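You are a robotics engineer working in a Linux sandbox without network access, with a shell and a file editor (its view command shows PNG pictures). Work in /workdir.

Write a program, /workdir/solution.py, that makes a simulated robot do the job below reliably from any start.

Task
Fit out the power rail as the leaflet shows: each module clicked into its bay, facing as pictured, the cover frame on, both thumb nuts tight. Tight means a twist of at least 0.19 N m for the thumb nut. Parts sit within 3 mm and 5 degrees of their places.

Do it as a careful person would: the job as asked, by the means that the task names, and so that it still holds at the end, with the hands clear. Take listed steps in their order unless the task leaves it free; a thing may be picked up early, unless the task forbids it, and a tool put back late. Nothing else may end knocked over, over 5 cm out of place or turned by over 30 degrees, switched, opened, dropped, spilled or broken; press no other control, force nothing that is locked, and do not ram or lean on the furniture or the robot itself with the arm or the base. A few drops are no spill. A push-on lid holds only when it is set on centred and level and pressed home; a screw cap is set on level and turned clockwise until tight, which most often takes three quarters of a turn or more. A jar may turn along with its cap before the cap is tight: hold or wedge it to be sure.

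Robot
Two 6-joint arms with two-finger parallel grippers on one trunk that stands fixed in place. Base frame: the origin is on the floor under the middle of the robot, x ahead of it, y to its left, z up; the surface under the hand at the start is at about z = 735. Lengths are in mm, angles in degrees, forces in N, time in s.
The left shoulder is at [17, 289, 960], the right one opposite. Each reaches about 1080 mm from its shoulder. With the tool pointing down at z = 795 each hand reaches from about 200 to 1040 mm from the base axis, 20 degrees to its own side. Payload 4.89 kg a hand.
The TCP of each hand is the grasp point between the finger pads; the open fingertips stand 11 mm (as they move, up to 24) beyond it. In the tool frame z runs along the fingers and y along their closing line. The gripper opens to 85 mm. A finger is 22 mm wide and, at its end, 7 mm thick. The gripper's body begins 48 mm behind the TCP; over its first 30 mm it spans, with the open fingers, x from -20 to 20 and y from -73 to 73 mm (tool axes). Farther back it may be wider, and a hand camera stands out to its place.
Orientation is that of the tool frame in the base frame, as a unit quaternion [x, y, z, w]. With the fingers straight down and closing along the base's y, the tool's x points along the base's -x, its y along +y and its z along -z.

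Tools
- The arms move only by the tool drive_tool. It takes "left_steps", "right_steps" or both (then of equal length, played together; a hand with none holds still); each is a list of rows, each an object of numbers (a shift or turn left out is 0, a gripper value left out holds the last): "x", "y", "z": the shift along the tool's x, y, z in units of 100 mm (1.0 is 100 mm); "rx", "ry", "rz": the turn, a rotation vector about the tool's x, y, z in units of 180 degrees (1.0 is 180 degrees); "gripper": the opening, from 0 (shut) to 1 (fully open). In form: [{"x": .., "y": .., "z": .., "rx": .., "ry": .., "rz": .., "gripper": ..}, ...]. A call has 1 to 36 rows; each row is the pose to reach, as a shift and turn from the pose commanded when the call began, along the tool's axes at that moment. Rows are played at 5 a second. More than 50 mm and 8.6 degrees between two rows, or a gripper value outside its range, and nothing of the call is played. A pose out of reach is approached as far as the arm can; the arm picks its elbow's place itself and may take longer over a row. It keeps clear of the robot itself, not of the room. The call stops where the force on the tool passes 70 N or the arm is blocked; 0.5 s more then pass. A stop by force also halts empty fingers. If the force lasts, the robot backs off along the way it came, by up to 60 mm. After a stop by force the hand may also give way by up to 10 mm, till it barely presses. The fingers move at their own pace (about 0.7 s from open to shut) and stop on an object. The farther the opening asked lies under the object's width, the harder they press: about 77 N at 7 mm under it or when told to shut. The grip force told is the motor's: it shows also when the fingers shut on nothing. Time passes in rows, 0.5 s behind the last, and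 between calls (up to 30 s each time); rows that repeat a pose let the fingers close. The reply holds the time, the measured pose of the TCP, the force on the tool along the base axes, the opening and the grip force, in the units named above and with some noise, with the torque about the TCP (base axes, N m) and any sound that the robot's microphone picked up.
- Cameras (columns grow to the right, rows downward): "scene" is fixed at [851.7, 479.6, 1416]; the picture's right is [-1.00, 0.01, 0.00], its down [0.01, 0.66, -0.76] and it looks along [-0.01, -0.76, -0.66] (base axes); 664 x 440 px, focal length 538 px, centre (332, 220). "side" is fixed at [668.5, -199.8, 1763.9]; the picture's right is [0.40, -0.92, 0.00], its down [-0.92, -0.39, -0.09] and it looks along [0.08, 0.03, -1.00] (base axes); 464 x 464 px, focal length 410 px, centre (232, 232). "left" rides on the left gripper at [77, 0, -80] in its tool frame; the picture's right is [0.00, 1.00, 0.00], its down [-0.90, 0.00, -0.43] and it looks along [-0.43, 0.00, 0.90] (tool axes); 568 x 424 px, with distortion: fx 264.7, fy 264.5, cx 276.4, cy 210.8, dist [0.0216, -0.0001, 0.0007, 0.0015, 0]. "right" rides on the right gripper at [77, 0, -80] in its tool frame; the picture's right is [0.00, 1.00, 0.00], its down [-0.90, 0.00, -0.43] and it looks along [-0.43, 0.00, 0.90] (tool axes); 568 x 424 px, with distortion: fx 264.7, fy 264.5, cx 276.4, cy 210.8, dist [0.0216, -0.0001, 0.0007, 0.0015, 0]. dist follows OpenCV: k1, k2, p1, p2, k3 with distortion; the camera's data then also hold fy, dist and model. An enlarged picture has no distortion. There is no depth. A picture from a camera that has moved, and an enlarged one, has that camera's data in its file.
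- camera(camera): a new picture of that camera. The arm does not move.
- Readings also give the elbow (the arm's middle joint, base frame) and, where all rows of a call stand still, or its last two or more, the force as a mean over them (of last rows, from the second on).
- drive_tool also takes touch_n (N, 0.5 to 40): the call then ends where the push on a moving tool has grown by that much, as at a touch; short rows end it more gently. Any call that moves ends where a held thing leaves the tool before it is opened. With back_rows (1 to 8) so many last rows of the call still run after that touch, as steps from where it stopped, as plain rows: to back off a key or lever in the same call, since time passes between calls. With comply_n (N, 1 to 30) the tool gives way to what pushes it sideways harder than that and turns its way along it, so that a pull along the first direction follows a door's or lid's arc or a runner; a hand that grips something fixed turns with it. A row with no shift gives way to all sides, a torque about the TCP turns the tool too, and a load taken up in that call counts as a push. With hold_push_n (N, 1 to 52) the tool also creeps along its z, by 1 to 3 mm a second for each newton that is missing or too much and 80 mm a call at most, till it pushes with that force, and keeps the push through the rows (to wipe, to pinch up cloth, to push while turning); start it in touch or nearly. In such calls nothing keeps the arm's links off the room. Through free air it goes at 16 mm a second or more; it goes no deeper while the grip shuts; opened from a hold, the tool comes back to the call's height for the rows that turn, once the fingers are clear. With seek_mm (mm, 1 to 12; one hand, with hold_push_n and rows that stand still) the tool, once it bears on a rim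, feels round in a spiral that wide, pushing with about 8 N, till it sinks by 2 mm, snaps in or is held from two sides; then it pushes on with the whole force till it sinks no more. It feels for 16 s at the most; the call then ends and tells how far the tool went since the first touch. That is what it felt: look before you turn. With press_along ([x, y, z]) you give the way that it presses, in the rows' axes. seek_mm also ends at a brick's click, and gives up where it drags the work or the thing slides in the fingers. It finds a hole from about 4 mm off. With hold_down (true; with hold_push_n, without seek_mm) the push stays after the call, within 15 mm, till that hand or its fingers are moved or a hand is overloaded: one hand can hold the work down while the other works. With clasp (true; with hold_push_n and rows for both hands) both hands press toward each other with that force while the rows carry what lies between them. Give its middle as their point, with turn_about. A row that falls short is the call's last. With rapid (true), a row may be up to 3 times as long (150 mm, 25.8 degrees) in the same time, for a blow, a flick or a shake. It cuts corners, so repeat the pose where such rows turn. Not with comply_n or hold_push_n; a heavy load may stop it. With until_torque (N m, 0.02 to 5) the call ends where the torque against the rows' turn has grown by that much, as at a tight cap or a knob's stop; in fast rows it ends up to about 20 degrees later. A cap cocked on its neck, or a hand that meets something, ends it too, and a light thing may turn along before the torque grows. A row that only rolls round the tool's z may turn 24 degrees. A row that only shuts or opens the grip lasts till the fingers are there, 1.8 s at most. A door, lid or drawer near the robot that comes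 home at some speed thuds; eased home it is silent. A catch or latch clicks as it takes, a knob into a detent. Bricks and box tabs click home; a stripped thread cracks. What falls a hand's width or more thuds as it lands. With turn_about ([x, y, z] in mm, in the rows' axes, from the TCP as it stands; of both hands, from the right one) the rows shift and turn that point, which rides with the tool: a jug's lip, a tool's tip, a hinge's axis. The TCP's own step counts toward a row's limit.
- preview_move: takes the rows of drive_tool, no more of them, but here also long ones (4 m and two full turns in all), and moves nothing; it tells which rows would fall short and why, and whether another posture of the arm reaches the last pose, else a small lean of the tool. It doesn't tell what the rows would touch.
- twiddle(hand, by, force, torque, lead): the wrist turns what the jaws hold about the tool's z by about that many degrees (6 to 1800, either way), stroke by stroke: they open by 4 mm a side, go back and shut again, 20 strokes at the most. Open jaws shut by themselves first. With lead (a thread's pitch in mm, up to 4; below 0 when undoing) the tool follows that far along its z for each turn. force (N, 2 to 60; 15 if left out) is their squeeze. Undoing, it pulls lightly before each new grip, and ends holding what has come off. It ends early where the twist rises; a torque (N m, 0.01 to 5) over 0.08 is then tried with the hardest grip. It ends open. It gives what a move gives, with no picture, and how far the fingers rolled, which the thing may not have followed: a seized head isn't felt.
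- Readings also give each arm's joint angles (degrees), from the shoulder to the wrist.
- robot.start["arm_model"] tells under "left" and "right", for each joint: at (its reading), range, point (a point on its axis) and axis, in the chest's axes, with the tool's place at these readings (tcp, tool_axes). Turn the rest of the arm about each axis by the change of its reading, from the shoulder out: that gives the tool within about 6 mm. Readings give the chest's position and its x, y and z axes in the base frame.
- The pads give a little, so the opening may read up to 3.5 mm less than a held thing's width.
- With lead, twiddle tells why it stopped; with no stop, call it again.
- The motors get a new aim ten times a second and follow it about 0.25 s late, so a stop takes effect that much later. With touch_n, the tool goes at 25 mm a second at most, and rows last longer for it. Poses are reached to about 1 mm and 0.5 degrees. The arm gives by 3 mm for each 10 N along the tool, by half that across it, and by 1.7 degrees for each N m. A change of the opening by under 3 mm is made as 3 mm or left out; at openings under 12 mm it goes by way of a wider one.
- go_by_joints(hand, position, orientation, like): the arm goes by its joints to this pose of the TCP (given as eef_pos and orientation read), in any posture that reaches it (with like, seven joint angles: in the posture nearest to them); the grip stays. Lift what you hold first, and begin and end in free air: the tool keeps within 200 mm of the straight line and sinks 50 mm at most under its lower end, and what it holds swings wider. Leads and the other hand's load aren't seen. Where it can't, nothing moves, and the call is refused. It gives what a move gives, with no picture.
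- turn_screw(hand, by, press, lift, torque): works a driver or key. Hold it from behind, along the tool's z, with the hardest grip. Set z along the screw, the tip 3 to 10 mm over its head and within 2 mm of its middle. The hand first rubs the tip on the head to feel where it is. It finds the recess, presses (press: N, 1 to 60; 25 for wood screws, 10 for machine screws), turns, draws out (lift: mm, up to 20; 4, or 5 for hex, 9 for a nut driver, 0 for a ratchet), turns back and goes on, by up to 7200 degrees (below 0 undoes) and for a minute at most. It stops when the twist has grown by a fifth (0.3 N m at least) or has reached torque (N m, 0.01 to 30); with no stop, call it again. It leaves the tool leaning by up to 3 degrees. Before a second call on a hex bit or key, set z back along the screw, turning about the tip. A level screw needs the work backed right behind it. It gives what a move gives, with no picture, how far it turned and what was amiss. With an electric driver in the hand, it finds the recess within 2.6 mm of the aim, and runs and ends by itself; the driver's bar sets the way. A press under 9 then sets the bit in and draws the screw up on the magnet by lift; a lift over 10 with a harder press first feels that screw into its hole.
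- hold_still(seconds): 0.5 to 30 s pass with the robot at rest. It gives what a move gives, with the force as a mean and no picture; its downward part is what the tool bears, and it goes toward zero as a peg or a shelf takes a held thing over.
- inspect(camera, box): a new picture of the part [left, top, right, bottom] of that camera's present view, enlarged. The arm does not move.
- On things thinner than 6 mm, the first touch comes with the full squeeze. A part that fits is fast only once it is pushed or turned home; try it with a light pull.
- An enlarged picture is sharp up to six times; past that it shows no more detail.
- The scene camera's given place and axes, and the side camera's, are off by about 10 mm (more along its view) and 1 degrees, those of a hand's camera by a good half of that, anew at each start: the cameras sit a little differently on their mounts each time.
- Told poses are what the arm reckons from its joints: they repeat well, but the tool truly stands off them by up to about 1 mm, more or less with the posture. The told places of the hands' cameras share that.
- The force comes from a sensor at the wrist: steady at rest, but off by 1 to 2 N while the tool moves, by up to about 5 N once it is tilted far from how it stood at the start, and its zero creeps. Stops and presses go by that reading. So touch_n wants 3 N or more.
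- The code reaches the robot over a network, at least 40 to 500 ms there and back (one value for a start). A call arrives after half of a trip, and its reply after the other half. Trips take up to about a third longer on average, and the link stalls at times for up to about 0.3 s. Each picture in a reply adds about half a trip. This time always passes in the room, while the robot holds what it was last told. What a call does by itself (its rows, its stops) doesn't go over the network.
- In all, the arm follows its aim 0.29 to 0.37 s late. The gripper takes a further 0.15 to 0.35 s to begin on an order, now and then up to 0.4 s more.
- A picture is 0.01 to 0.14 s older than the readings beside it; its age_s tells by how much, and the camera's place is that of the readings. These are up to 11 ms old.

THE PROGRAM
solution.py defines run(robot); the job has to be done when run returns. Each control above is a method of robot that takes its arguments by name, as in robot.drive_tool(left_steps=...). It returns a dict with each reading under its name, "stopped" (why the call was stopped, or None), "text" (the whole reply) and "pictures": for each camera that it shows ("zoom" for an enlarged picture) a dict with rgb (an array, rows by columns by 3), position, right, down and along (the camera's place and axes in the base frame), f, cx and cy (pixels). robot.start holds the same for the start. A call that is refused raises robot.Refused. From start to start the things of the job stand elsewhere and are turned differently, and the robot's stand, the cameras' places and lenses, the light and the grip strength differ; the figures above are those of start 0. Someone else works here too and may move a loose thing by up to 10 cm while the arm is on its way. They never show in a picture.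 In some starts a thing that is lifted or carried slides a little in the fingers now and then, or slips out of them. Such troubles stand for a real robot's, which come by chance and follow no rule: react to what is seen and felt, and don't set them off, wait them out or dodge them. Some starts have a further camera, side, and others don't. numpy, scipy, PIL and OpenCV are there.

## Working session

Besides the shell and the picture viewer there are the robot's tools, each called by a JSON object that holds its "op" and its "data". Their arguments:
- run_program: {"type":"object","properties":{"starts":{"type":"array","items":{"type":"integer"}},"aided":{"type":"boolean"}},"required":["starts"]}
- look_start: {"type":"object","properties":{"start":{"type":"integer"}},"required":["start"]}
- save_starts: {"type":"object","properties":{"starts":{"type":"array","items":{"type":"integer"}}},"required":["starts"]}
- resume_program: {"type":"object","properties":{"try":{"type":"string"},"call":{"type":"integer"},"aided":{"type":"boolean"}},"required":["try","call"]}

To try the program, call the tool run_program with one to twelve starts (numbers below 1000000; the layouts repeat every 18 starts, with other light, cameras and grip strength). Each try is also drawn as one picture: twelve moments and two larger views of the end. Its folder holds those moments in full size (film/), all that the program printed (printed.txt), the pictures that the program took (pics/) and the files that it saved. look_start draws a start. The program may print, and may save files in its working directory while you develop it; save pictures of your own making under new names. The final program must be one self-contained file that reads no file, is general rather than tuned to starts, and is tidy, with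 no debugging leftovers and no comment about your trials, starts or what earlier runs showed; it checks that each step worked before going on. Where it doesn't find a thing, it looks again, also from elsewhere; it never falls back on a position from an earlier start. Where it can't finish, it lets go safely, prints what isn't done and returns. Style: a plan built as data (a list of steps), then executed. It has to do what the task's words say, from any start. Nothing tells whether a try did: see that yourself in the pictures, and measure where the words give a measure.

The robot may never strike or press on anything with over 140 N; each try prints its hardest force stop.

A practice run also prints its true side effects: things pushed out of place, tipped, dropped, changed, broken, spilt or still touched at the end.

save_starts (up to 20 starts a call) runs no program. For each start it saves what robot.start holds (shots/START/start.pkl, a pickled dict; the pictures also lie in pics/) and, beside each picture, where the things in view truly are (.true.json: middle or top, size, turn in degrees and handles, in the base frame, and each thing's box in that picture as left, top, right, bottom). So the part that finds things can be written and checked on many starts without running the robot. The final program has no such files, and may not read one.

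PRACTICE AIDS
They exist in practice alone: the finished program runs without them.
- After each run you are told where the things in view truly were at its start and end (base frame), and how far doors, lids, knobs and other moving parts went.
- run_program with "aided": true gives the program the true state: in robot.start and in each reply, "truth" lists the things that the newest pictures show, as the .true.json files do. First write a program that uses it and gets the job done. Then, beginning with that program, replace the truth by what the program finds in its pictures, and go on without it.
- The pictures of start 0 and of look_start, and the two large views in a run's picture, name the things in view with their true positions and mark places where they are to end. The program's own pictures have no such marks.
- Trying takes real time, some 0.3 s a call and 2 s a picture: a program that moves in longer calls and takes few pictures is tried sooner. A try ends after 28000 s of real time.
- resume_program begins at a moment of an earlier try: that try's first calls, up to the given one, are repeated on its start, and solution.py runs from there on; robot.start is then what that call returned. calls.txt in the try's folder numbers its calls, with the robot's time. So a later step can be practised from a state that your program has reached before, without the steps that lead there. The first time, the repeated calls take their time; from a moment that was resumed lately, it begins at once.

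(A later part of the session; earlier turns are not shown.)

{"op": "run_program", "data": {"starts": [3000,3001,3002,3003,3004,3005,3006,3007,3008,3009,3010,3011]}}

```text
start 3000: the program ran to its end; ended at 1436 s after 627 calls; force stops 0; side effects: none; picture: runs/026_start3000/film.png
truly, at the start (base frame, mm): power rail middle [923.0, -165.0, 772.0], turned -90.0 degrees; cover frame middle [1027.0, -212.0, 750.0], turned -92.0 degrees; red switch module middle [838.0, -444.0, 758.0], turned 90.0 degrees; white outlet module middle [653.0, -45.0, 754.0], turned -100.0 degrees; white outlet module middle [814.0, 61.0, 762.0], turned -4.0 degrees; blue charger module middle [758.0, -417.0, 762.0], turned -162.0 degrees; yellow network module middle [833.0, -287.0, 762.0], turned 97.0 degrees; green video module middle [682.0, -290.0, 754.0], turned 41.0 degrees; thumb nut middle [755.0, 91.0, 751.0], turned -16.0 degrees; thumb nut middle [961.0, -489.0, 743.0], turned -49.0 degrees; red porch middle [788.0, 162.0, 761.0], turned -90.0 degrees; mast middle [783.0, 233.0, 768.0], turned 0.0 degrees; site sign middle [818.0, 295.0, 762.0], turned -90.0 degrees; white roof middle [856.0, 233.0, 748.0], turned -90.0 degrees; green roof middle [866.0, 152.0, 748.0], turned -90.0 degrees; model tree middle [818.0, 365.0, 769.0], turned -90.0 degrees
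truly, at the end (base frame, mm): power rail middle [923.0, -165.0, 772.0], turned -90.0 degrees; cover frame middle [923.0, -165.0, 782.0], turned -90.0 degrees; red switch module middle [923.0, -45.0, 774.0], turned -90.0 degrees; white outlet module middle [923.0, -141.0, 774.0], turned -90.0 degrees; white outlet module middle [923.0, -93.0, 774.0], turned -90.0 degrees; blue charger module middle [923.0, -189.0, 774.0], turned -90.0 degrees; yellow network module middle [923.0, -237.0, 774.0], turned -90.0 degrees; green video module middle [923.0, -285.0, 774.0], turned -90.0 degrees; thumb nut middle [923.0, -5.0, 797.0], turned 134.0 degrees; thumb nut middle [923.0, -325.0, 797.0], turned 93.0 degrees
click in the green video module: the green part has slipped in the fingers
tighten the first thumb nut: the nut part has slipped in the fingers
The power rail is fitted out.

start 3001: the program ran to its end; ended at 1296 s after 591 calls; force stops 0; side effects: none; picture: runs/026_start3001/film.png
truly, at the start (base frame, mm): power rail middle [896.0, -170.0, 772.0], turned -92.0 degrees; cover frame middle [1006.0, -174.0, 750.0], turned -92.0 degrees; red switch module middle [702.0, -191.0, 758.0], turned -4.0 degrees; white outlet module middle [706.0, 55.0, 758.0], turned 90.0 degrees; white outlet module middle [702.0, -394.0, 760.0], turned 54.0 degrees; blue charger module middle [785.0, -452.0, 758.0], turned 130.0 degrees; yellow network module middle [795.0, 24.0, 762.0], turned 174.0 degrees; green video module middle [688.0, -46.0, 754.0], turned -101.0 degrees; thumb nut middle [910.0, 57.0, 751.0], turned -2.0 degrees; thumb nut middle [863.0, -448.0, 743.0], turned -129.0 degrees; red porch middle [788.0, 162.0, 761.0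], turned -90.0 degrees; mast middle [783.0, 233.0, 768.0], turned 0.0 degrees; site sign middle [818.0, 295.0, 762.0], turned -90.0 degrees; green roof middle [866.0, 152.0, 748.0], turned -90.0 degrees; white roof middle [856.0, 233.0, 748.0], turned -90.0 degrees; model tree middle [818.0, 365.0, 769.0], turned -90.0 degrees
truly, at the end (base frame, mm): power rail middle [897.0, -171.0, 772.0], turned -92.0 degrees; cover frame middle [898.0, -170.0, 782.0], turned 88.0 degrees; red switch module middle [901.0, -51.0, 774.0], turned -92.0 degrees; white outlet module middle [900.0, -99.0, 774.0], turned -92.0 degrees; white outlet module middle [898.0, -147.0, 774.0], turned -92.0 degrees; blue charger module middle [896.0, -194.0, 774.0], turned -92.0 degrees; yellow network module middle [894.0, -242.0, 774.0], turned -92.0 degrees; green video module middle [892.0, -290.0, 774.0], turned -92.0 degrees; thumb nut middle [903.0, -11.0, 797.0], turned -87.0 degrees; thumb nut middle [891.0, -330.0, 797.0], turned -138.0 degrees
click in the red switch module: the fingers didn't close on the red part
The power rail is fitted out.

start 3002: the program ran to its end; ended at 1483 s after 602 calls; force stops 0; side effects: none; picture: runs/026_start3002/film.png
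truly, at the start (base frame, mm): power rail middle [923.0, -165.0, 772.0], turned -90.0 degrees; cover frame middle [1033.0, -165.0, 750.0], turned -90.0 degrees; red switch module middle [730.0, -418.0, 759.0], turned 49.0 degrees; white outlet module middle [1021.0, 62.0, 762.0], turned 70.0 degrees; white outlet module middle [874.0, -394.0, 762.0], turned -97.0 degrees; blue charger module middle [967.0, -503.0, 754.0], turned -6.0 degrees; yellow network module middle [735.0, -124.0, 759.0], turned 97.0 degrees; green video module middle [694.0, -203.0, 754.0], turned -33.0 degrees; thumb nut middle [898.0, 74.0, 751.0], turned -148.0 degrees; thumb nut middle [816.0, -371.0, 751.0], turned 47.0 degrees; red porch middle [788.0, 162.0, 761.0], turned -90.0 degrees; mast middle [783.0, 233.0, 768.0], turned 0.0 degrees; site sign middle [818.0, 295.0, 762.0], turned -90.0 degrees; green roof middle [866.0, 152.0, 748.0], turned -90.0 degrees; white roof middle [856.0, 233.0, 748.0], turned -90.0 degrees
truly, at the end (base frame, mm): power rail middle [923.0, -164.0, 772.0], turned -90.0 degrees; cover frame middle [923.0, -165.0, 782.0], turned -91.0 degrees; red switch module middle [923.0, -44.0, 774.0], turned -90.0 degrees; white outlet module middle [923.0, -92.0, 774.0], turned -90.0 degrees; white outlet module middle [923.0, -140.0, 774.0], turned -90.0 degrees; blue charger module middle [922.0, -188.0, 774.0], turned -90.0 degrees; yellow network module middle [922.0, -236.0, 774.0], turned -91.0 degrees; green video module middle [922.0, -284.0, 774.0], turned -91.0 degrees; thumb nut middle [924.0, -4.0, 797.0], turned 124.0 degrees; thumb nut middle [922.0, -324.0, 797.0], turned -162.0 degrees
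tighten the second thumb nut: the fingers didn't close on the nut part
The power rail is fitted out.

start 3003: the program ran to its end; ended at 1132 s after 513 calls; force stops 0; side effects: none; picture: runs/026_start3003/film.png
truly, at the start (base frame, mm): power rail middle [840.0, 465.0, 772.0], turned -45.0 degrees; cover frame middle [918.0, 543.0, 750.0], turned -45.0 degrees; red switch module middle [869.0, 259.0, 762.0], turned -71.0 degrees; white outlet module middle [626.0, 593.0, 762.0], turned -136.0 degrees; white outlet module middle [1067.0, 233.0, 754.0], turned 152.0 degrees; blue charger module middle [825.0, 134.0, 754.0], turned 173.0 degrees; yellow network module middle [653.0, 370.0, 758.0], turned -122.0 degrees; green video module middle [784.0, 396.0, 762.0], turned -151.0 degrees; thumb nut middle [693.0, 303.0, 743.0], turned -28.0 degrees; thumb nut middle [763.0, 219.0, 743.0], turned 125.0 degrees; red porch middle [513.0, 601.0, 761.0], turned -45.0 degrees; mast middle [460.0, 648.0, 768.0], turned 45.0 degrees; site sign middle [441.0, 716.0, 762.0], turned -45.0 degrees; white roof middle [511.0, 699.0, 748.0], turned -45.0 degrees; green roof middle [576.0, 649.0, 748.0], turned -45.0 degrees; model tree middle [391.0, 766.0, 769.0], turned -45.0 degrees
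truly, at the end (base frame, mm): power rail middle [840.0, 465.0, 772.0], turned -46.0 degrees; cover frame middle [840.0, 465.0, 782.0], turned 135.0 degrees; red switch module middle [756.0, 551.0, 774.0], turned -45.0 degrees; white outlet module middle [789.0, 516.0, 774.0], turned -45.0 degrees; white outlet module middle [823.0, 482.0, 774.0], turned -45.0 degrees; blue charger module middle [857.0, 448.0, 774.0], turned -45.0 degrees; yellow network module middle [890.0, 414.0, 774.0], turned -46.0 degrees; green video module middle [924.0, 379.0, 774.0], turned -45.0 degrees; thumb nut middle [728.0, 579.0, 797.0], turned -40.0 degrees; thumb nut middle [952.0, 351.0, 797.0], turned 116.0 degrees; red porch middle [513.0, 601.0, 761.0], turned -45.0 degrees
The power rail is fitted out.

start 3004: the program ran to its end; ended at 1398 s after 614 calls; force stops 0; side effects: none; picture: runs/026_start3004/film.png
truly, at the start (base frame, mm): power rail middle [923.0, -165.0, 772.0], turned -90.0 degrees; cover frame middle [1033.0, -165.0, 750.0], turned -90.0 degrees; red switch module middle [801.0, -104.0, 762.0], turned 69.0 degrees; white outlet module middle [850.0, 59.0, 762.0], turned 179.0 degrees; white outlet module middle [657.0, -199.0, 754.0], turned -169.0 degrees; blue charger module middle [999.0, -488.0, 754.0], turned 178.0 degrees; yellow network module middle [684.0, -46.0, 754.0], turned -98.0 degrees; green video module middle [996.0, 57.0, 762.0], turned -150.0 degrees; thumb nut middle [786.0, 46.0, 751.0], turned -22.0 degrees; thumb nut middle [734.0, -309.0, 747.0], turned 87.0 degrees; red porch middle [788.0, 162.0, 761.0], turned -90.0 degrees; mast middle [783.0, 233.0, 768.0], turned 0.0 degrees; site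 sign middle [818.0, 295.0, 762.0], turned -90.0 degrees; green roof middle [866.0, 152.0, 748.0], turned -90.0 degrees; white roof middle [856.0, 233.0, 748.0], turned -90.0 degrees; model tree middle [818.0, 365.0, 769.0], turned -90.0 degrees
truly, at the end (base frame, mm): power rail middle [923.0, -165.0, 772.0], turned -90.0 degrees; cover frame middle [924.0, -165.0, 782.0], turned 90.0 degrees; red switch module middle [924.0, -45.0, 774.0], turned -90.0 degrees; white outlet module middle [923.0, -93.0, 774.0], turned -91.0 degrees; white outlet module middle [923.0, -141.0, 774.0], turned -90.0 degrees; blue charger module middle [923.0, -189.0, 774.0], turned -90.0 degrees; yellow network module middle [923.0, -237.0, 774.0], turned -90.0 degrees; green video module middle [923.0, -285.0, 774.0], turned -90.0 degrees; thumb nut middle [924.0, -5.0, 797.0], turned 5.0 degrees; thumb nut middle [923.0, -325.0, 797.0], turned -56.0 degrees
click in the green video module: the green part is no longer where it was
The power rail is fitted out.

start 3005: the program ran to its end; ended at 1449 s after 611 calls; force stops 0; side effects: none; picture: runs/026_start3005/film.png
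truly, at the start (base frame, mm): power rail middle [923.0, -165.0, 772.0], turned -90.0 degrees; cover frame middle [1042.0, -268.0, 750.0], turned 89.0 degrees; red switch module middle [758.0, -291.0, 762.0], turned 47.0 degrees; white outlet module middle [939.0, 62.0, 762.0], turned -37.0 degrees; white outlet module middle [780.0, -463.0, 754.0], turned 29.0 degrees; blue charger module middle [931.0, -500.0, 754.0], turned -17.0 degrees; yellow network module middle [792.0, 55.0, 762.0], turned 11.0 degrees; green video module middle [760.0, -110.0, 762.0], turned 125.0 degrees; thumb nut middle [881.0, 43.0, 751.0], turned -80.0 degrees; thumb nut middle [751.0, -401.0, 751.0], turned -174.0 degrees; red porch middle [788.0, 162.0, 761.0], turned -90.0 degrees; mast middle [783.0, 233.0, 768.0], turned 0.0 degrees; green roof middle [866.0, 152.0, 748.0], turned -90.0 degrees; site sign middle [818.0, 295.0, 762.0], turned -90.0 degrees; white roof middle [856.0, 233.0, 748.0], turned -90.0 degrees; model tree middle [818.0, 365.0, 769.0], turned -90.0 degrees
truly, at the end (base frame, mm): power rail middle [923.0, -165.0, 772.0], turned -90.0 degrees; cover frame middle [923.0, -165.0, 782.0], turned 90.0 degrees; red switch module middle [923.0, -45.0, 774.0], turned -90.0 degrees; white outlet module middle [923.0, -93.0, 774.0], turned -90.0 degrees; white outlet module middle [923.0, -141.0, 774.0], turned -90.0 degrees; blue charger module middle [923.0, -189.0, 774.0], turned -90.0 degrees; yellow network module middle [923.0, -237.0, 774.0], turned -90.0 degrees; green video module middle [924.0, -285.0, 774.0], turned -90.0 degrees; thumb nut middle [922.0, -5.0, 797.0], turned 173.0 degrees; thumb nut middle [924.0, -325.0, 797.0], turned 163.0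 degrees
click in the yellow network module: the yellow part has slipped in the fingers
The power rail is fitted out.

start 3006: the program ran to its end; ended at 1635 s after 638 calls; force stops 0; side effects: none; picture: runs/026_start3006/film.png
truly, at the start (base frame, mm): power rail middle [923.0, -165.0, 772.0], turned -90.0 degrees; cover frame middle [1033.0, -165.0, 750.0], turned -90.0 degrees; red switch module middle [667.0, -238.0, 754.0], turned -70.0 degrees; white outlet module middle [811.0, -27.0, 762.0], turned -96.0 degrees; white outlet module middle [975.0, -420.0, 762.0], turned -81.0 degrees; blue charger module middle [734.0, -380.0, 759.0], turned -125.0 degrees; yellow network module middle [865.0, 81.0, 762.0], turned -1.0 degrees; green video module middle [750.0, 61.0, 762.0], turned 108.0 degrees; thumb nut middle [757.0, -159.0, 751.0], turned 2.0 degrees; thumb nut middle [814.0, -486.0, 743.0], turned -24.0 degrees; red porch middle [788.0, 162.0, 761.0], turned -90.0 degrees; mast middle [783.0, 233.0, 768.0], turned 0.0 degrees; green roof middle [866.0, 152.0, 748.0], turned -90.0 degrees; site sign middle [818.0, 295.0, 762.0], turned -90.0 degrees; white roof middle [856.0, 233.0, 748.0], turned -90.0 degrees
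truly, at the end (base frame, mm): power rail middle [923.0, -165.0, 772.0], turned -90.0 degrees; cover frame middle [924.0, -165.0, 782.0], turned 90.0 degrees; red switch module middle [923.0, -45.0, 774.0], turned -90.0 degrees; white outlet module middle [923.0, -93.0, 774.0], turned -90.0 degrees; white outlet module middle [923.0, -141.0, 774.0], turned -90.0 degrees; blue charger module middle [923.0, -189.0, 774.0], turned -90.0 degrees; yellow network module middle [924.0, -237.0, 774.0], turned -90.0 degrees; green video module middle [924.0, -285.0, 774.0], turned -90.0 degrees; thumb nut middle [923.0, -5.0, 797.0], turned 77.0 degrees; thumb nut middle [924.0, -325.0, 797.0], turned 23.0 degrees
The power rail is fitted out.

start 3007: the program ran to its end; ended at 1438 s after 561 calls; force stops 0; side effects: none; picture: runs/026_start3007/film.png
truly, at the start (base frame, mm): power rail middle [923.0, -215.0, 772.0], turned -90.0 degrees; cover frame middle [1033.0, -215.0, 750.0], turned -90.0 degrees; red switch module middle [816.0, -72.0, 762.0], turned -90.0 degrees; white outlet module middle [847.0, 18.0, 762.0], turned -107.0 degrees; white outlet module middle [769.0, -492.0, 759.0], turned -164.0 degrees; blue charger module middle [930.0, -545.0, 754.0], turned -160.0 degrees; yellow network module middle [817.0, -199.0, 762.0], turned -25.0 degrees; green video module middle [736.0, -319.0, 760.0], turned 144.0 degrees; thumb nut middle [791.0, 1.0, 751.0], turned 87.0 degrees; thumb nut middle [1014.0, -471.0, 751.0], turned 131.0 degrees; red porch middle [788.0, 112.0, 761.0], turned -90.0 degrees; mast middle [783.0, 183.0, 768.0], turned 0.0 degrees; site sign middle [818.0, 245.0, 762.0], turned -90.0 degrees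; green roof middle [866.0, 102.0, 748.0], turned -90.0 degrees; white roof middle [856.0, 183.0, 748.0], turned -90.0 degrees; model tree middle [818.0, 315.0, 769.0], turned -90.0 degrees
truly, at the end (base frame, mm): power rail middle [923.0, -215.0, 772.0], turned -90.0 degrees; cover frame middle [922.0, -215.0, 782.0], turned -90.0 degrees; red switch module middle [922.0, -95.0, 774.0], turned -90.0 degrees; white outlet module middle [923.0, -143.0, 774.0], turned -90.0 degrees; white outlet module middle [923.0, -191.0, 774.0], turned -90.0 degrees; blue charger module middle [923.0, -239.0, 774.0], turned -90.0 degrees; yellow network module middle [923.0, -287.0, 774.0], turned -90.0 degrees; green video module middle [923.0, -335.0, 774.0], turned -90.0 degrees; thumb nut middle [922.0, -55.0, 797.0], turned 15.0 degrees; thumb nut middle [923.0, -375.0, 797.0], turned 56.0 degrees
The power rail is fitted out.

start 3008: the program ran to its end; ended at 1387 s after 600 calls; force stops 0; side effects: none; picture: runs/026_start3008/film.png
truly, at the start (base frame, mm): power rail middle [923.0, -165.0, 772.0], turned -90.0 degrees; cover frame middle [1033.0, -165.0, 750.0], turned -90.0 degrees; red switch module middle [770.0, -162.0, 762.0], turned 82.0 degrees; white outlet module middle [843.0, 68.0, 762.0], turned 138.0 degrees; white outlet module middle [922.0, -403.0, 762.0], turned 99.0 degrees; blue charger module middle [883.0, -517.0, 754.0], turned 171.0 degrees; yellow network module middle [728.0, -78.0, 758.0], turned -169.0 degrees; green video module middle [817.0, -375.0, 762.0], turned 33.0 degrees; thumb nut middle [664.0, -53.0, 743.0], turned -34.0 degrees; thumb nut middle [977.0, -496.0, 743.0], turned -159.0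 degrees; red porch middle [788.0, 162.0, 761.0], turned -90.0 degrees; mast middle [783.0, 233.0, 768.0], turned 0.0 degrees; site sign middle [818.0, 295.0, 762.0], turned -90.0 degrees; green roof middle [866.0, 152.0, 748.0], turned -90.0 degrees; white roof middle [856.0, 233.0, 748.0], turned -90.0 degrees; model tree middle [818.0, 365.0, 769.0], turned -90.0 degrees
truly, at the end (base frame, mm): power rail middle [924.0, -165.0, 772.0], turned -90.0 degrees; cover frame middle [924.0, -165.0, 782.0], turned -90.0 degrees; red switch module middle [924.0, -45.0, 774.0], turned -90.0 degrees; white outlet module middle [924.0, -93.0, 774.0], turned -90.0 degrees; white outlet module middle [924.0, -141.0, 774.0], turned -91.0 degrees; blue charger module middle [924.0, -189.0, 774.0], turned -90.0 degrees; yellow network module middle [923.0, -237.0, 774.0], turned -90.0 degrees; green video module middle [923.0, -285.0, 774.0], turned -90.0 degrees; thumb nut middle [925.0, -5.0, 797.0], turned -157.0 degrees; thumb nut middle [923.0, -325.0, 797.0], turned -110.0 degrees
The power rail is fitted out.

start 3009: the program ran to its end; ended at 1174 s after 567 calls; force stops 0; side effects: none; picture: runs/026_start3009/film.png
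truly, at the start (base frame, mm): power rail middle [923.0, -215.0, 772.0], turned -90.0 degrees; cover frame middle [1007.0, -156.0, 750.0], turned 90.0 degrees; red switch module middle [826.0, -166.0, 762.0], turned -17.0 degrees; white outlet module middle [739.0, -124.0, 760.0], turned -53.0 degrees; white outlet module middle [682.0, -308.0, 754.0], turned -39.0 degrees; blue charger module middle [736.0, -426.0, 760.0], turned 166.0 degrees; yellow network module middle [829.0, -33.0, 762.0], turned 83.0 degrees; green video module middle [703.0, -230.0, 754.0], turned -70.0 degrees; thumb nut middle [771.0, -16.0, 751.0], turned -160.0 degrees; thumb nut middle [936.0, -552.0, 743.0], turned 168.0 degrees; red porch middle [788.0, 112.0, 761.0], turned -90.0 degrees; mast middle [783.0, 183.0, 768.0], turned 0.0 degrees; site sign middle [818.0, 245.0, 762.0], turned -90.0 degrees; model tree middle [818.0, 315.0, 769.0], turned -90.0 degrees; white roof middle [856.0, 183.0, 748.0], turned -90.0 degrees; green roof middle [866.0, 102.0, 748.0], turned -90.0 degrees
truly, at the end (base frame, mm): power rail middle [923.0, -215.0, 772.0], turned -90.0 degrees; cover frame middle [923.0, -215.0, 782.0], turned 90.0 degrees; red switch module middle [923.0, -95.0, 774.0], turned -90.0 degrees; white outlet module middle [923.0, -143.0, 774.0], turned -91.0 degrees; white outlet module middle [923.0, -191.0, 774.0], turned -90.0 degrees; blue charger module middle [923.0, -239.0, 774.0], turned -90.0 degrees; yellow network module middle [923.0, -287.0, 774.0], turned -91.0 degrees; green video module middle [923.0, -335.0, 774.0], turned -90.0 degrees; thumb nut middle [924.0, -55.0, 797.0], turned -116.0 degrees; thumb nut middle [923.0, -375.0, 797.0], turned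 70.0 degrees
The power rail is fitted out.

start 3010: the program ran to its end; ended at 1245 s after 585 calls; force stops 0; side effects: none; picture: runs/026_start3010/film.png
truly, at the start (base frame, mm): power rail middle [923.0, -265.0, 772.0], turned -90.0 degrees; cover frame middle [1033.0, -265.0, 750.0], turned -90.0 degrees; red switch module middle [831.0, -253.0, 762.0], turned 11.0 degrees; white outlet module middle [796.0, -30.0, 762.0], turned 35.0 degrees; white outlet module middle [928.0, -562.0, 754.0], turned -127.0 degrees; blue charger module middle [668.0, -200.0, 754.0], turned -97.0 degrees; yellow network module middle [737.0, -236.0, 760.0], turned 129.0 degrees; green video module middle [990.0, -30.0, 762.0], turned -29.0 degrees; thumb nut middle [673.0, -141.0, 743.0], turned 72.0 degrees; thumb nut middle [724.0, -479.0, 743.0], turned -78.0 degrees; red porch middle [788.0, 62.0, 761.0], turned -90.0 degrees; mast middle [783.0, 133.0, 768.0], turned 0.0 degrees; site sign middle [818.0, 195.0, 762.0], turned -90.0 degrees; green roof middle [866.0, 52.0, 748.0], turned -90.0 degrees; white roof middle [856.0, 133.0, 748.0], turned -90.0 degrees; model tree middle [818.0, 265.0, 769.0], turned -90.0 degrees
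truly, at the end (base frame, mm): power rail middle [923.0, -267.0, 772.0], turned -88.0 degrees; cover frame middle [923.0, -268.0, 782.0], turned -89.0 degrees; red switch module middle [920.0, -147.0, 774.0], turned -88.0 degrees; white outlet module middle [921.0, -195.0, 774.0], turned -88.0 degrees; white outlet module middle [923.0, -243.0, 774.0], turned -88.0 degrees; blue charger module middle [924.0, -291.0, 774.0], turned -88.0 degrees; yellow network module middle [925.0, -339.0, 774.0], turned -89.0 degrees; green video module middle [927.0, -387.0, 774.0], turned -88.0 degrees; thumb nut middle [919.0, -107.0, 797.0], turned -50.0 degrees; thumb nut middle [928.0, -427.0, 797.0], turned -149.0 degrees
click in the blue charger module: the blue part has slipped in the fingers
The power rail is fitted out.

start 3011: the program ran to its end; ended at 1475 s after 665 calls; force stops 0; side effects: none; picture: runs/026_start3011/film.png
truly, at the start (base frame, mm): power rail middle [920.0, -107.0, 772.0], turned 87.0 degrees; cover frame middle [1033.0, -165.0, 750.0], turned -90.0 degrees; red switch module middle [722.0, -434.0, 758.0], turned -8.0 degrees; white outlet module middle [798.0, 78.0, 762.0], turned -1.0 degrees; white outlet module middle [819.0, -184.0, 762.0], turned -114.0 degrees; blue charger module middle [822.0, -255.0, 762.0], turned 11.0 degrees; yellow network module middle [701.0, -134.0, 754.0], turned -162.0 degrees; green video module middle [808.0, -66.0, 762.0], turned -61.0 degrees; thumb nut middle [648.0, 44.0, 743.0], turned -135.0 degrees; thumb nut middle [897.0, -382.0, 751.0], turned 165.0 degrees; red porch middle [788.0, 162.0, 761.0], turned -90.0 degrees; mast middle [783.0, 233.0, 768.0],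 turned 0.0 degrees; site sign middle [818.0, 295.0, 762.0], turned -90.0 degrees; green roof middle [866.0, 152.0, 748.0], turned -90.0 degrees; beige work board middle [918.0, -165.0, 739.0], turned -90.0 degrees; white roof middle [856.0, 233.0, 748.0], turned -90.0 degrees
truly, at the end (base frame, mm): power rail middle [919.0, -107.0, 772.0], turned 87.0 degrees; cover frame middle [919.0, -107.0, 782.0], turned -93.0 degrees; red switch module middle [913.0, -226.0, 774.0], turned 87.0 degrees; white outlet module middle [918.0, -131.0, 774.0], turned 87.0 degrees; white outlet module middle [915.0, -178.0, 774.0], turned 87.0 degrees; blue charger module middle [920.0, -83.0, 774.0], turned 87.0 degrees; yellow network module middle [923.0, -35.0, 774.0], turned 87.0 degrees; green video module middle [926.0, 13.0, 774.0], turned 87.0 degrees; thumb nut middle [928.0, 53.0, 797.0], turned 96.0 degrees; thumb nut middle [911.0, -266.0, 797.0], turned 107.0 degrees
click in the second white outlet module: the white part has slipped in the fingers
put the rail back: the rail met something on its way
The power rail is fitted out.
```

```bash
cd /workdir && python - <<'EOF'
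import cv2,glob,numpy as np
T=[]
for r in sorted(glob.glob('runs/026_*')):
    im=cv2.imread(sorted(glob.glob(r+'/film/*.png'))[-1]); im=cv2.resize(im,(480,318),interpolation=cv2.INTER_AREA)
    cv2.putText(im,r[-4:],(5,20),0,.7,(0,255,255),2); T.append(im)
cv2.imwrite('ends026.png',np.vstack([np.hstack(T[i:i+4]) for i in range(0,12,4)]))
EOF
```

```text
(no output)
```

View /workdir/ends026.png

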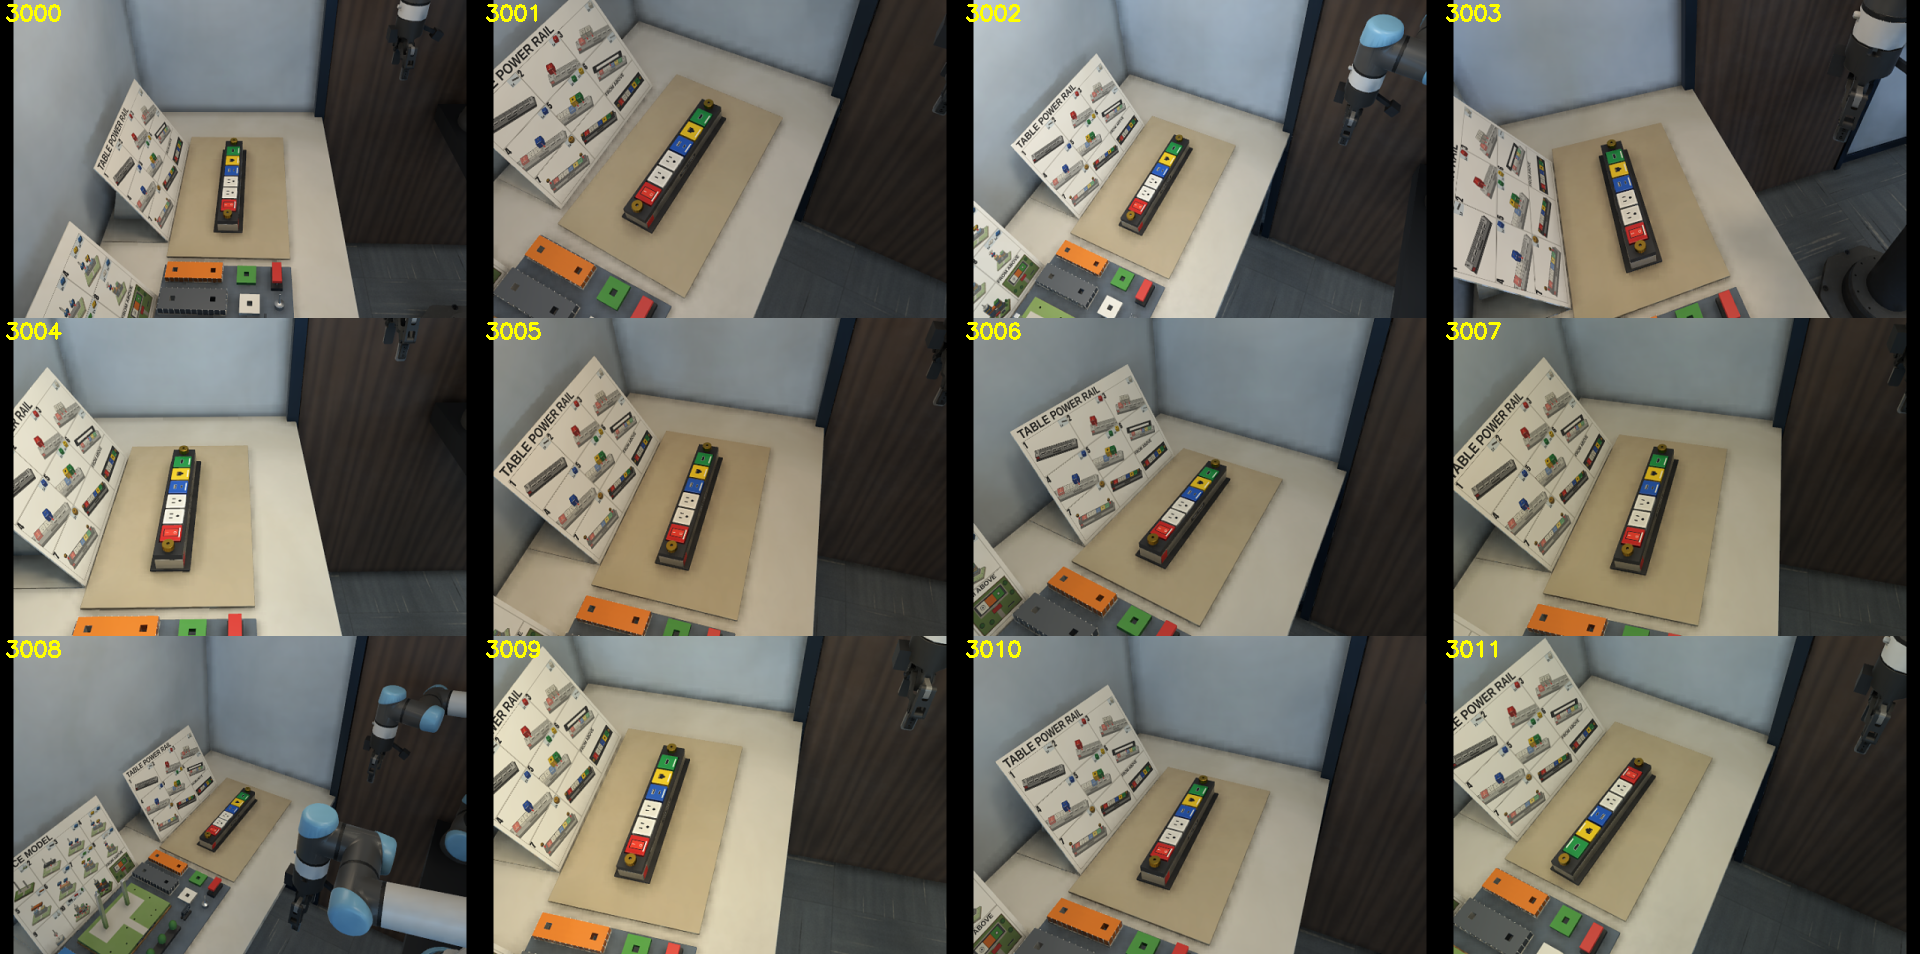

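{"op": "run_program", "data": {"starts": [3012,3013,3014,3015,3016,3017]}}

```text
start 3012: the program ran to its end; ended at 1355 s after 644 calls; force stops 0; side effects: none; picture: runs/027_start3012/film.png
truly, at the start (base frame, mm): power rail middle [923.0, -165.0, 772.0], turned -90.0 degrees; cover frame middle [1033.0, -165.0, 750.0], turned -90.0 degrees; red switch module middle [787.0, -246.0, 762.0], turned 118.0 degrees; white outlet module middle [723.0, 13.0, 758.0], turned 94.0 degrees; white outlet module middle [949.0, -438.0, 760.0], turned 68.0 degrees; blue charger module middle [877.0, -405.0, 762.0], turned -47.0 degrees; yellow network module middle [791.0, 29.0, 762.0], turned -82.0 degrees; green video module middle [784.0, -163.0, 762.0], turned 59.0 degrees; thumb nut middle [871.0, 76.0, 751.0], turned -95.0 degrees; thumb nut middle [694.0, -290.0, 743.0], turned 74.0 degrees; red porch middle [788.0, 162.0, 761.0], turned -90.0 degrees; mast middle [783.0, 233.0, 768.0], turned 0.0 degrees; site sign middle [818.0, 295.0, 762.0], turned -90.0 degrees; green roof middle [866.0, 152.0, 748.0], turned -90.0 degrees; white roof middle [856.0, 233.0, 748.0], turned -90.0 degrees; model tree middle [818.0, 365.0, 769.0], turned -90.0 degrees
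truly, at the end (base frame, mm): power rail middle [923.0, -165.0, 772.0], turned -90.0 degrees; cover frame middle [923.0, -165.0, 782.0], turned -90.0 degrees; red switch module middle [923.0, -45.0, 774.0], turned -91.0 degrees; white outlet module middle [923.0, -93.0, 774.0], turned -90.0 degrees; white outlet module middle [923.0, -141.0, 774.0], turned -90.0 degrees; blue charger module middle [923.0, -189.0, 774.0], turned -90.0 degrees; yellow network module middle [923.0, -237.0, 774.0], turned -90.0 degrees; green video module middle [923.0, -285.0, 774.0], turned -90.0 degrees; thumb nut middle [923.0, -5.0, 797.0], turned -34.0 degrees; thumb nut middle [923.0, -325.0, 797.0], turned 117.0 degrees
click in the red switch module: the red part is no longer where it was
click in the second white outlet module: the white part has slipped in the fingers
put on the cover frame: the frame part has slipped in the fingers
The power rail is fitted out.

start 3013: the program ran to its end; ended at 1187 s after 561 calls; force stops 0; side effects: none; picture: runs/027_start3013/film.png
truly, at the start (base frame, mm): power rail middle [923.0, -165.0, 772.0], turned -90.0 degrees; cover frame middle [1033.0, -165.0, 750.0], turned -90.0 degrees; red switch module middle [711.0, -211.0, 754.0], turned -149.0 degrees; white outlet module middle [1019.0, 56.0, 762.0], turned -139.0 degrees; white outlet module middle [820.0, -405.0, 762.0], turned 20.0 degrees; blue charger module middle [788.0, -109.0, 762.0], turned 150.0 degrees; yellow network module middle [716.0, 2.0, 754.0], turned -66.0 degrees; green video module middle [737.0, -297.0, 760.0], turned 143.0 degrees; thumb nut middle [676.0, -124.0, 743.0], turned -98.0 degrees; thumb nut middle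 [803.0, -333.0, 751.0], turned 129.0 degrees; red porch middle [788.0, 162.0, 761.0], turned -90.0 degrees; mast middle [783.0, 233.0, 768.0], turned 0.0 degrees
truly, at the end (base frame, mm): power rail middle [923.0, -165.0, 772.0], turned -90.0 degrees; cover frame middle [922.0, -165.0, 782.0], turned 90.0 degrees; red switch module middle [923.0, -45.0, 774.0], turned -90.0 degrees; white outlet module middle [923.0, -93.0, 774.0], turned -90.0 degrees; white outlet module middle [923.0, -141.0, 774.0], turned -90.0 degrees; blue charger module middle [923.0, -189.0, 774.0], turned -90.0 degrees; yellow network module middle [922.0, -237.0, 774.0], turned -90.0 degrees; green video module middle [922.0, -285.0, 774.0], turned -90.0 degrees; thumb nut middle [923.0, -5.0, 797.0], turned -28.0 degrees; thumb nut middle [922.0, -325.0, 797.0], turned -147.0 degrees
The power rail is fitted out.

start 3014: the program ran to its end; ended at 1346 s after 601 calls; force stops 0; side effects: none; picture: runs/027_start3014/film.png
truly, at the start (base frame, mm): power rail middle [923.0, -165.0, 772.0], turned -90.0 degrees; cover frame middle [1040.0, -267.0, 750.0], turned -92.0 degrees; red switch module middle [813.0, -195.0, 762.0], turned -36.0 degrees; white outlet module middle [1015.0, 26.0, 762.0], turned 38.0 degrees; white outlet module middle [682.0, -227.0, 754.0], turned -119.0 degrees; blue charger module middle [988.0, -505.0, 754.0], turned 163.0 degrees; yellow network module middle [765.0, -43.0, 762.0], turned -177.0 degrees; green video module middle [878.0, -381.0, 762.0], turned -95.0 degrees; thumb nut middle [855.0, 66.0, 751.0], turned 131.0 degrees; thumb nut middle [709.0, -94.0, 743.0], turned -136.0 degrees; red porch middle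 [788.0, 162.0, 761.0], turned -90.0 degrees; mast middle [783.0, 233.0, 768.0], turned 0.0 degrees; green roof middle [866.0, 152.0, 748.0], turned -90.0 degrees; white roof middle [856.0, 233.0, 748.0], turned -90.0 degrees; model tree middle [818.0, 365.0, 769.0], turned -90.0 degrees; model tree middle [818.0, 420.0, 769.0], turned -90.0 degrees
truly, at the end (base frame, mm): power rail middle [923.0, -164.0, 772.0], turned -90.0 degrees; cover frame middle [924.0, -163.0, 782.0], turned 90.0 degrees; red switch module middle [923.0, -44.0, 774.0], turned -90.0 degrees; white outlet module middle [923.0, -92.0, 774.0], turned -90.0 degrees; white outlet module middle [923.0, -140.0, 774.0], turned -90.0 degrees; blue charger module middle [923.0, -188.0, 774.0], turned -91.0 degrees; yellow network module middle [923.0, -236.0, 774.0], turned -90.0 degrees; green video module middle [923.0, -284.0, 774.0], turned -90.0 degrees; thumb nut middle [923.0, -4.0, 797.0], turned 154.0 degrees; thumb nut middle [923.0, -324.0, 797.0], turned -176.0 degrees
put the rail back: the rail met something on its way
The power rail is fitted out.

start 3015: the program ran to its end; ended at 1353 s after 623 calls; force stops 0; side effects: none; picture: runs/027_start3015/film.png
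truly, at the start (base frame, mm): power rail middle [909.0, -182.0, 772.0], turned -87.0 degrees; cover frame middle [1019.0, -176.0, 750.0], turned -87.0 degrees; red switch module middle [772.0, -118.0, 762.0], turned 32.0 degrees; white outlet module middle [791.0, -14.0, 762.0], turned -156.0 degrees; white outlet module middle [824.0, -444.0, 762.0], turned 179.0 degrees; blue charger module middle [919.0, -466.0, 758.0], turned -135.0 degrees; yellow network module middle [707.0, -32.0, 759.0], turned 49.0 degrees; green video module middle [800.0, -229.0, 762.0], turned 49.0 degrees; thumb nut middle [850.0, 63.0, 751.0], turned -124.0 degrees; thumb nut middle [741.0, -289.0, 751.0], turned 23.0 degrees; red porch middle [788.0, 162.0, 761.0], turned -90.0 degrees; mast middle [783.0, 233.0, 768.0], turned 0.0 degrees; site sign middle [818.0, 295.0, 762.0], turned -90.0 degrees; white roof middle [856.0, 233.0, 748.0], turned -90.0 degrees; green roof middle [866.0, 152.0, 748.0], turned -90.0 degrees; model tree middle [818.0, 365.0, 769.0], turned -90.0 degrees
truly, at the end (base frame, mm): power rail middle [909.0, -181.0, 772.0], turned -87.0 degrees; cover frame middle [909.0, -180.0, 782.0], turned 93.0 degrees; red switch module middle [903.0, -61.0, 774.0], turned -87.0 degrees; white outlet module middle [905.0, -109.0, 774.0], turned -87.0 degrees; white outlet module middle [907.0, -157.0, 774.0], turned -87.0 degrees; blue charger module middle [910.0, -205.0, 774.0], turned -87.0 degrees; yellow network module middle [912.0, -253.0, 774.0], turned -88.0 degrees; green video module middle [915.0, -301.0, 774.0], turned -87.0 degrees; thumb nut middle [901.0, -21.0, 797.0], turned -89.0 degrees; thumb nut middle [917.0, -341.0, 797.0], turned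 8.0 degrees
tighten the first thumb nut: the nut part is no longer where it was
tighten the second thumb nut: the nut part is no longer where it was
The power rail is fitted out.

start 3016: the program ran to its end; ended at 1455 s after 566 calls; force stops 0; side effects: none; picture: runs/027_start3016/film.png
truly, at the start (base frame, mm): power rail middle [923.0, -215.0, 772.0], turned -90.0 degrees; cover frame middle [1016.0, -388.0, 750.0], turned 90.0 degrees; red switch module middle [849.0, -488.0, 760.0], turned 110.0 degrees; white outlet module middle [735.0, -101.0, 759.0], turned 95.0 degrees; white outlet module middle [686.0, -209.0, 754.0], turned -23.0 degrees; blue charger module middle [699.0, -326.0, 754.0], turned 28.0 degrees; yellow network module middle [721.0, 21.0, 758.0], turned 138.0 degrees; green video module middle [794.0, -6.0, 762.0], turned -76.0 degrees; thumb nut middle [984.0, 22.0, 751.0], turned 135.0 degrees; thumb nut middle [951.0, -502.0, 743.0], turned 117.0 degrees; red porch middle [788.0, 112.0, 761.0], turned -90.0 degrees; mast middle [783.0, 183.0, 768.0], turned 0.0 degrees; site sign middle [818.0, 245.0, 762.0], turned -90.0 degrees; green roof middle [866.0, 102.0, 748.0], turned -90.0 degrees; white roof middle [856.0, 183.0, 748.0], turned -90.0 degrees; model tree middle [818.0, 315.0, 769.0], turned -90.0 degrees
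truly, at the end (base frame, mm): power rail middle [923.0, -214.0, 772.0], turned -90.0 degrees; cover frame middle [924.0, -214.0, 782.0], turned -90.0 degrees; red switch module middle [923.0, -94.0, 774.0], turned -90.0 degrees; white outlet module middle [923.0, -142.0, 774.0], turned -90.0 degrees; white outlet module middle [923.0, -190.0, 774.0], turned -90.0 degrees; blue charger module middle [923.0, -238.0, 774.0], turned -90.0 degrees; yellow network module middle [923.0, -286.0, 774.0], turned -90.0 degrees; green video module middle [923.0, -334.0, 774.0], turned -90.0 degrees; thumb nut middle [923.0, -54.0, 797.0], turned -133.0 degrees; thumb nut middle [923.0, -374.0, 797.0], turned 99.0 degrees
The power rail is fitted out.

start 3017: the program ran to its end; ended at 1151 s after 521 calls; force stops 0; side effects: none; picture: runs/027_start3017/film.png
truly, at the start (base frame, mm): power rail middle [920.0, -214.0, 772.0], turned -90.0 degrees; cover frame middle [1030.0, -214.0, 750.0], turned -90.0 degrees; red switch module middle [731.0, -165.0, 759.0], turned 69.0 degrees; white outlet module middle [781.0, 25.0, 762.0], turned -156.0 degrees; white outlet module middle [795.0, -426.0, 762.0], turned -164.0 degrees; blue charger module middle [871.0, -456.0, 762.0], turned 77.0 degrees; yellow network module middle [805.0, -95.0, 762.0], turned -90.0 degrees; green video module middle [808.0, -332.0, 762.0], turned -54.0 degrees; thumb nut middle [678.0, -79.0, 743.0], turned 102.0 degrees; thumb nut middle [966.0, -438.0, 751.0], turned -1.0 degrees; red porch middle [788.0, 112.0, 761.0], turned -90.0 degrees; mast middle [783.0, 183.0, 768.0], turned 0.0 degrees; site sign middle [818.0, 245.0, 762.0], turned -90.0 degrees
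truly, at the end (base frame, mm): power rail middle [920.0, -214.0, 772.0], turned -90.0 degrees; cover frame middle [920.0, -213.0, 782.0], turned -89.0 degrees; red switch module middle [919.0, -94.0, 774.0], turned -90.0 degrees; white outlet module middle [919.0, -142.0, 774.0], turned -89.0 degrees; white outlet module middle [920.0, -190.0, 774.0], turned -89.0 degrees; blue charger module middle [920.0, -238.0, 774.0], turned -89.0 degrees; yellow network module middle [921.0, -286.0, 774.0], turned -90.0 degrees; green video module middle [921.0, -334.0, 774.0], turned -90.0 degrees; thumb nut middle [919.0, -54.0, 797.0], turned 149.0 degrees; thumb nut middle [921.0, -374.0, 797.0], turned 112.0 degrees
The power rail is fitted out.
```

```bash
cd /workdir && cmp solution.py runs/027_start3017/solution.py && cmp solution.py runs/026_start3000/solution.py && echo "same file as tried" && for r in runs/026_* runs/027_*; do grep -v "fitted out" $r/printed.txt | sed "s/^/${r: -4} /"; done; python - <<'EOF'
import cv2,glob,numpy as np
T=[]
for r in sorted(glob.glob('runs/027_*')):
    im=cv2.imread(sorted(glob.glob(r+'/film/*.png'))[-1]); im=cv2.resize(im,(560,371),interpolation=cv2.INTER_AREA)
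    cv2.putText(im,r[-4:],(5,20),0,.7,(0,255,255),2); T.append(im)
cv2.imwrite('ends027.png',np.vstack([np.hstack(T[i:i+3]) for i in range(0,6,3)]))
EOF
```

```text
same file as tried
3000 click in the green video module: the green part has slipped in the fingers
3000 tighten the first thumb nut: the nut part has slipped in the fingers
3001 click in the red switch module: the fingers didn't close on the red part
3002 tighten the second thumb nut: the fingers didn't close on the nut part
3004 click in the green video module: the green part is no longer where it was
3005 click in the yellow network module: the yellow part has slipped in the fingers
3010 click in the blue charger module: the blue part has slipped in the fingers
3011 click in the second white outlet module: the white part has slipped in the fingers
3011 put the rail back: the rail met something on its way
3012 click in the red switch module: the red part is no longer where it was
3012 click in the second white outlet module: the white part has slipped in the fingers
3012 put on the cover frame: the frame part has slipped in the fingers
3014 put the rail back: the rail met something on its way
3015 tighten the first thumb nut: the nut part is no longer where it was
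3015 tighten the second thumb nut: the nut part is no longer where it was
```

View /workdir/ends027.png

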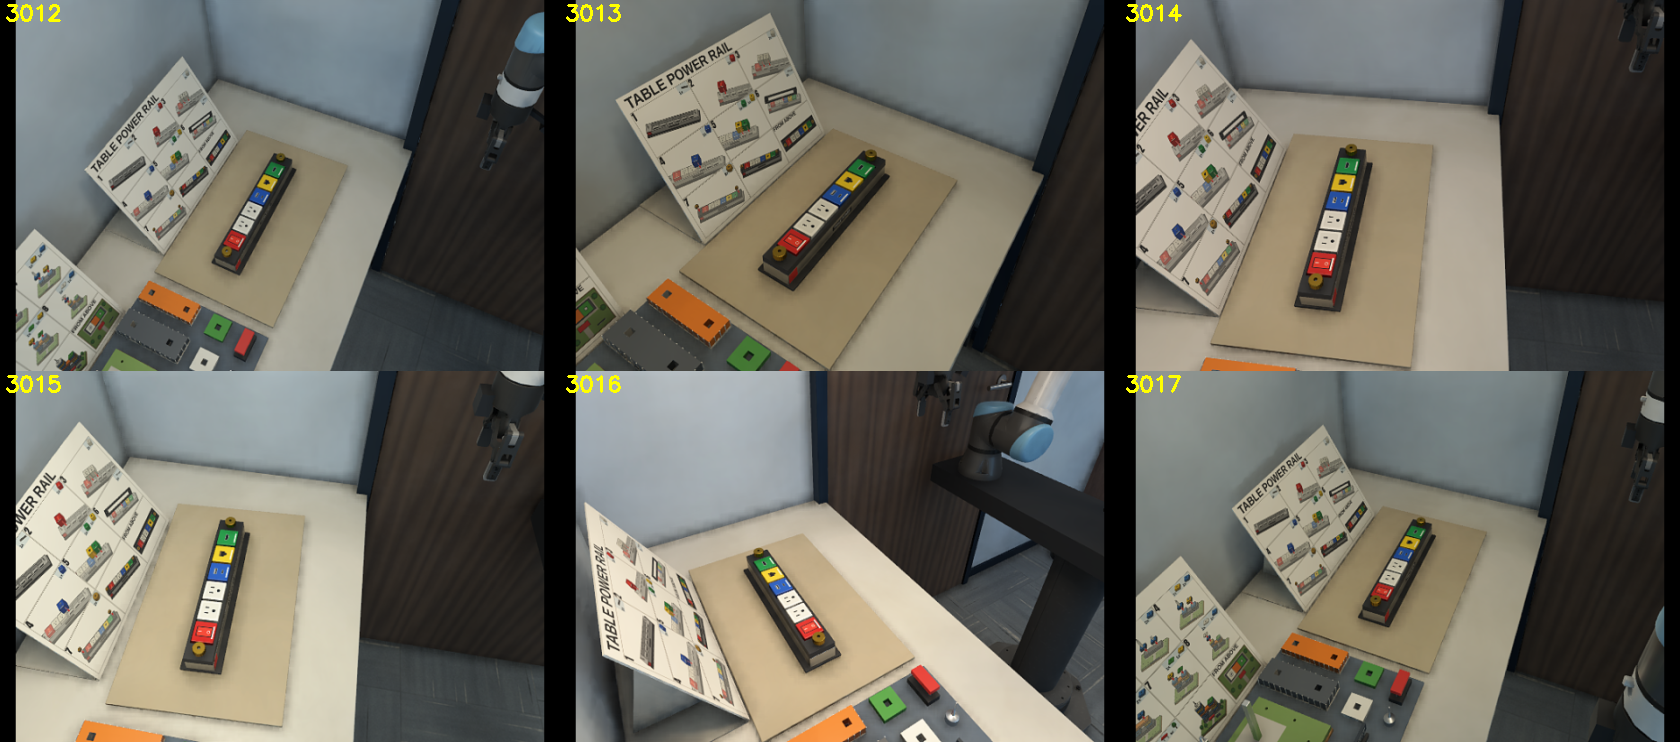

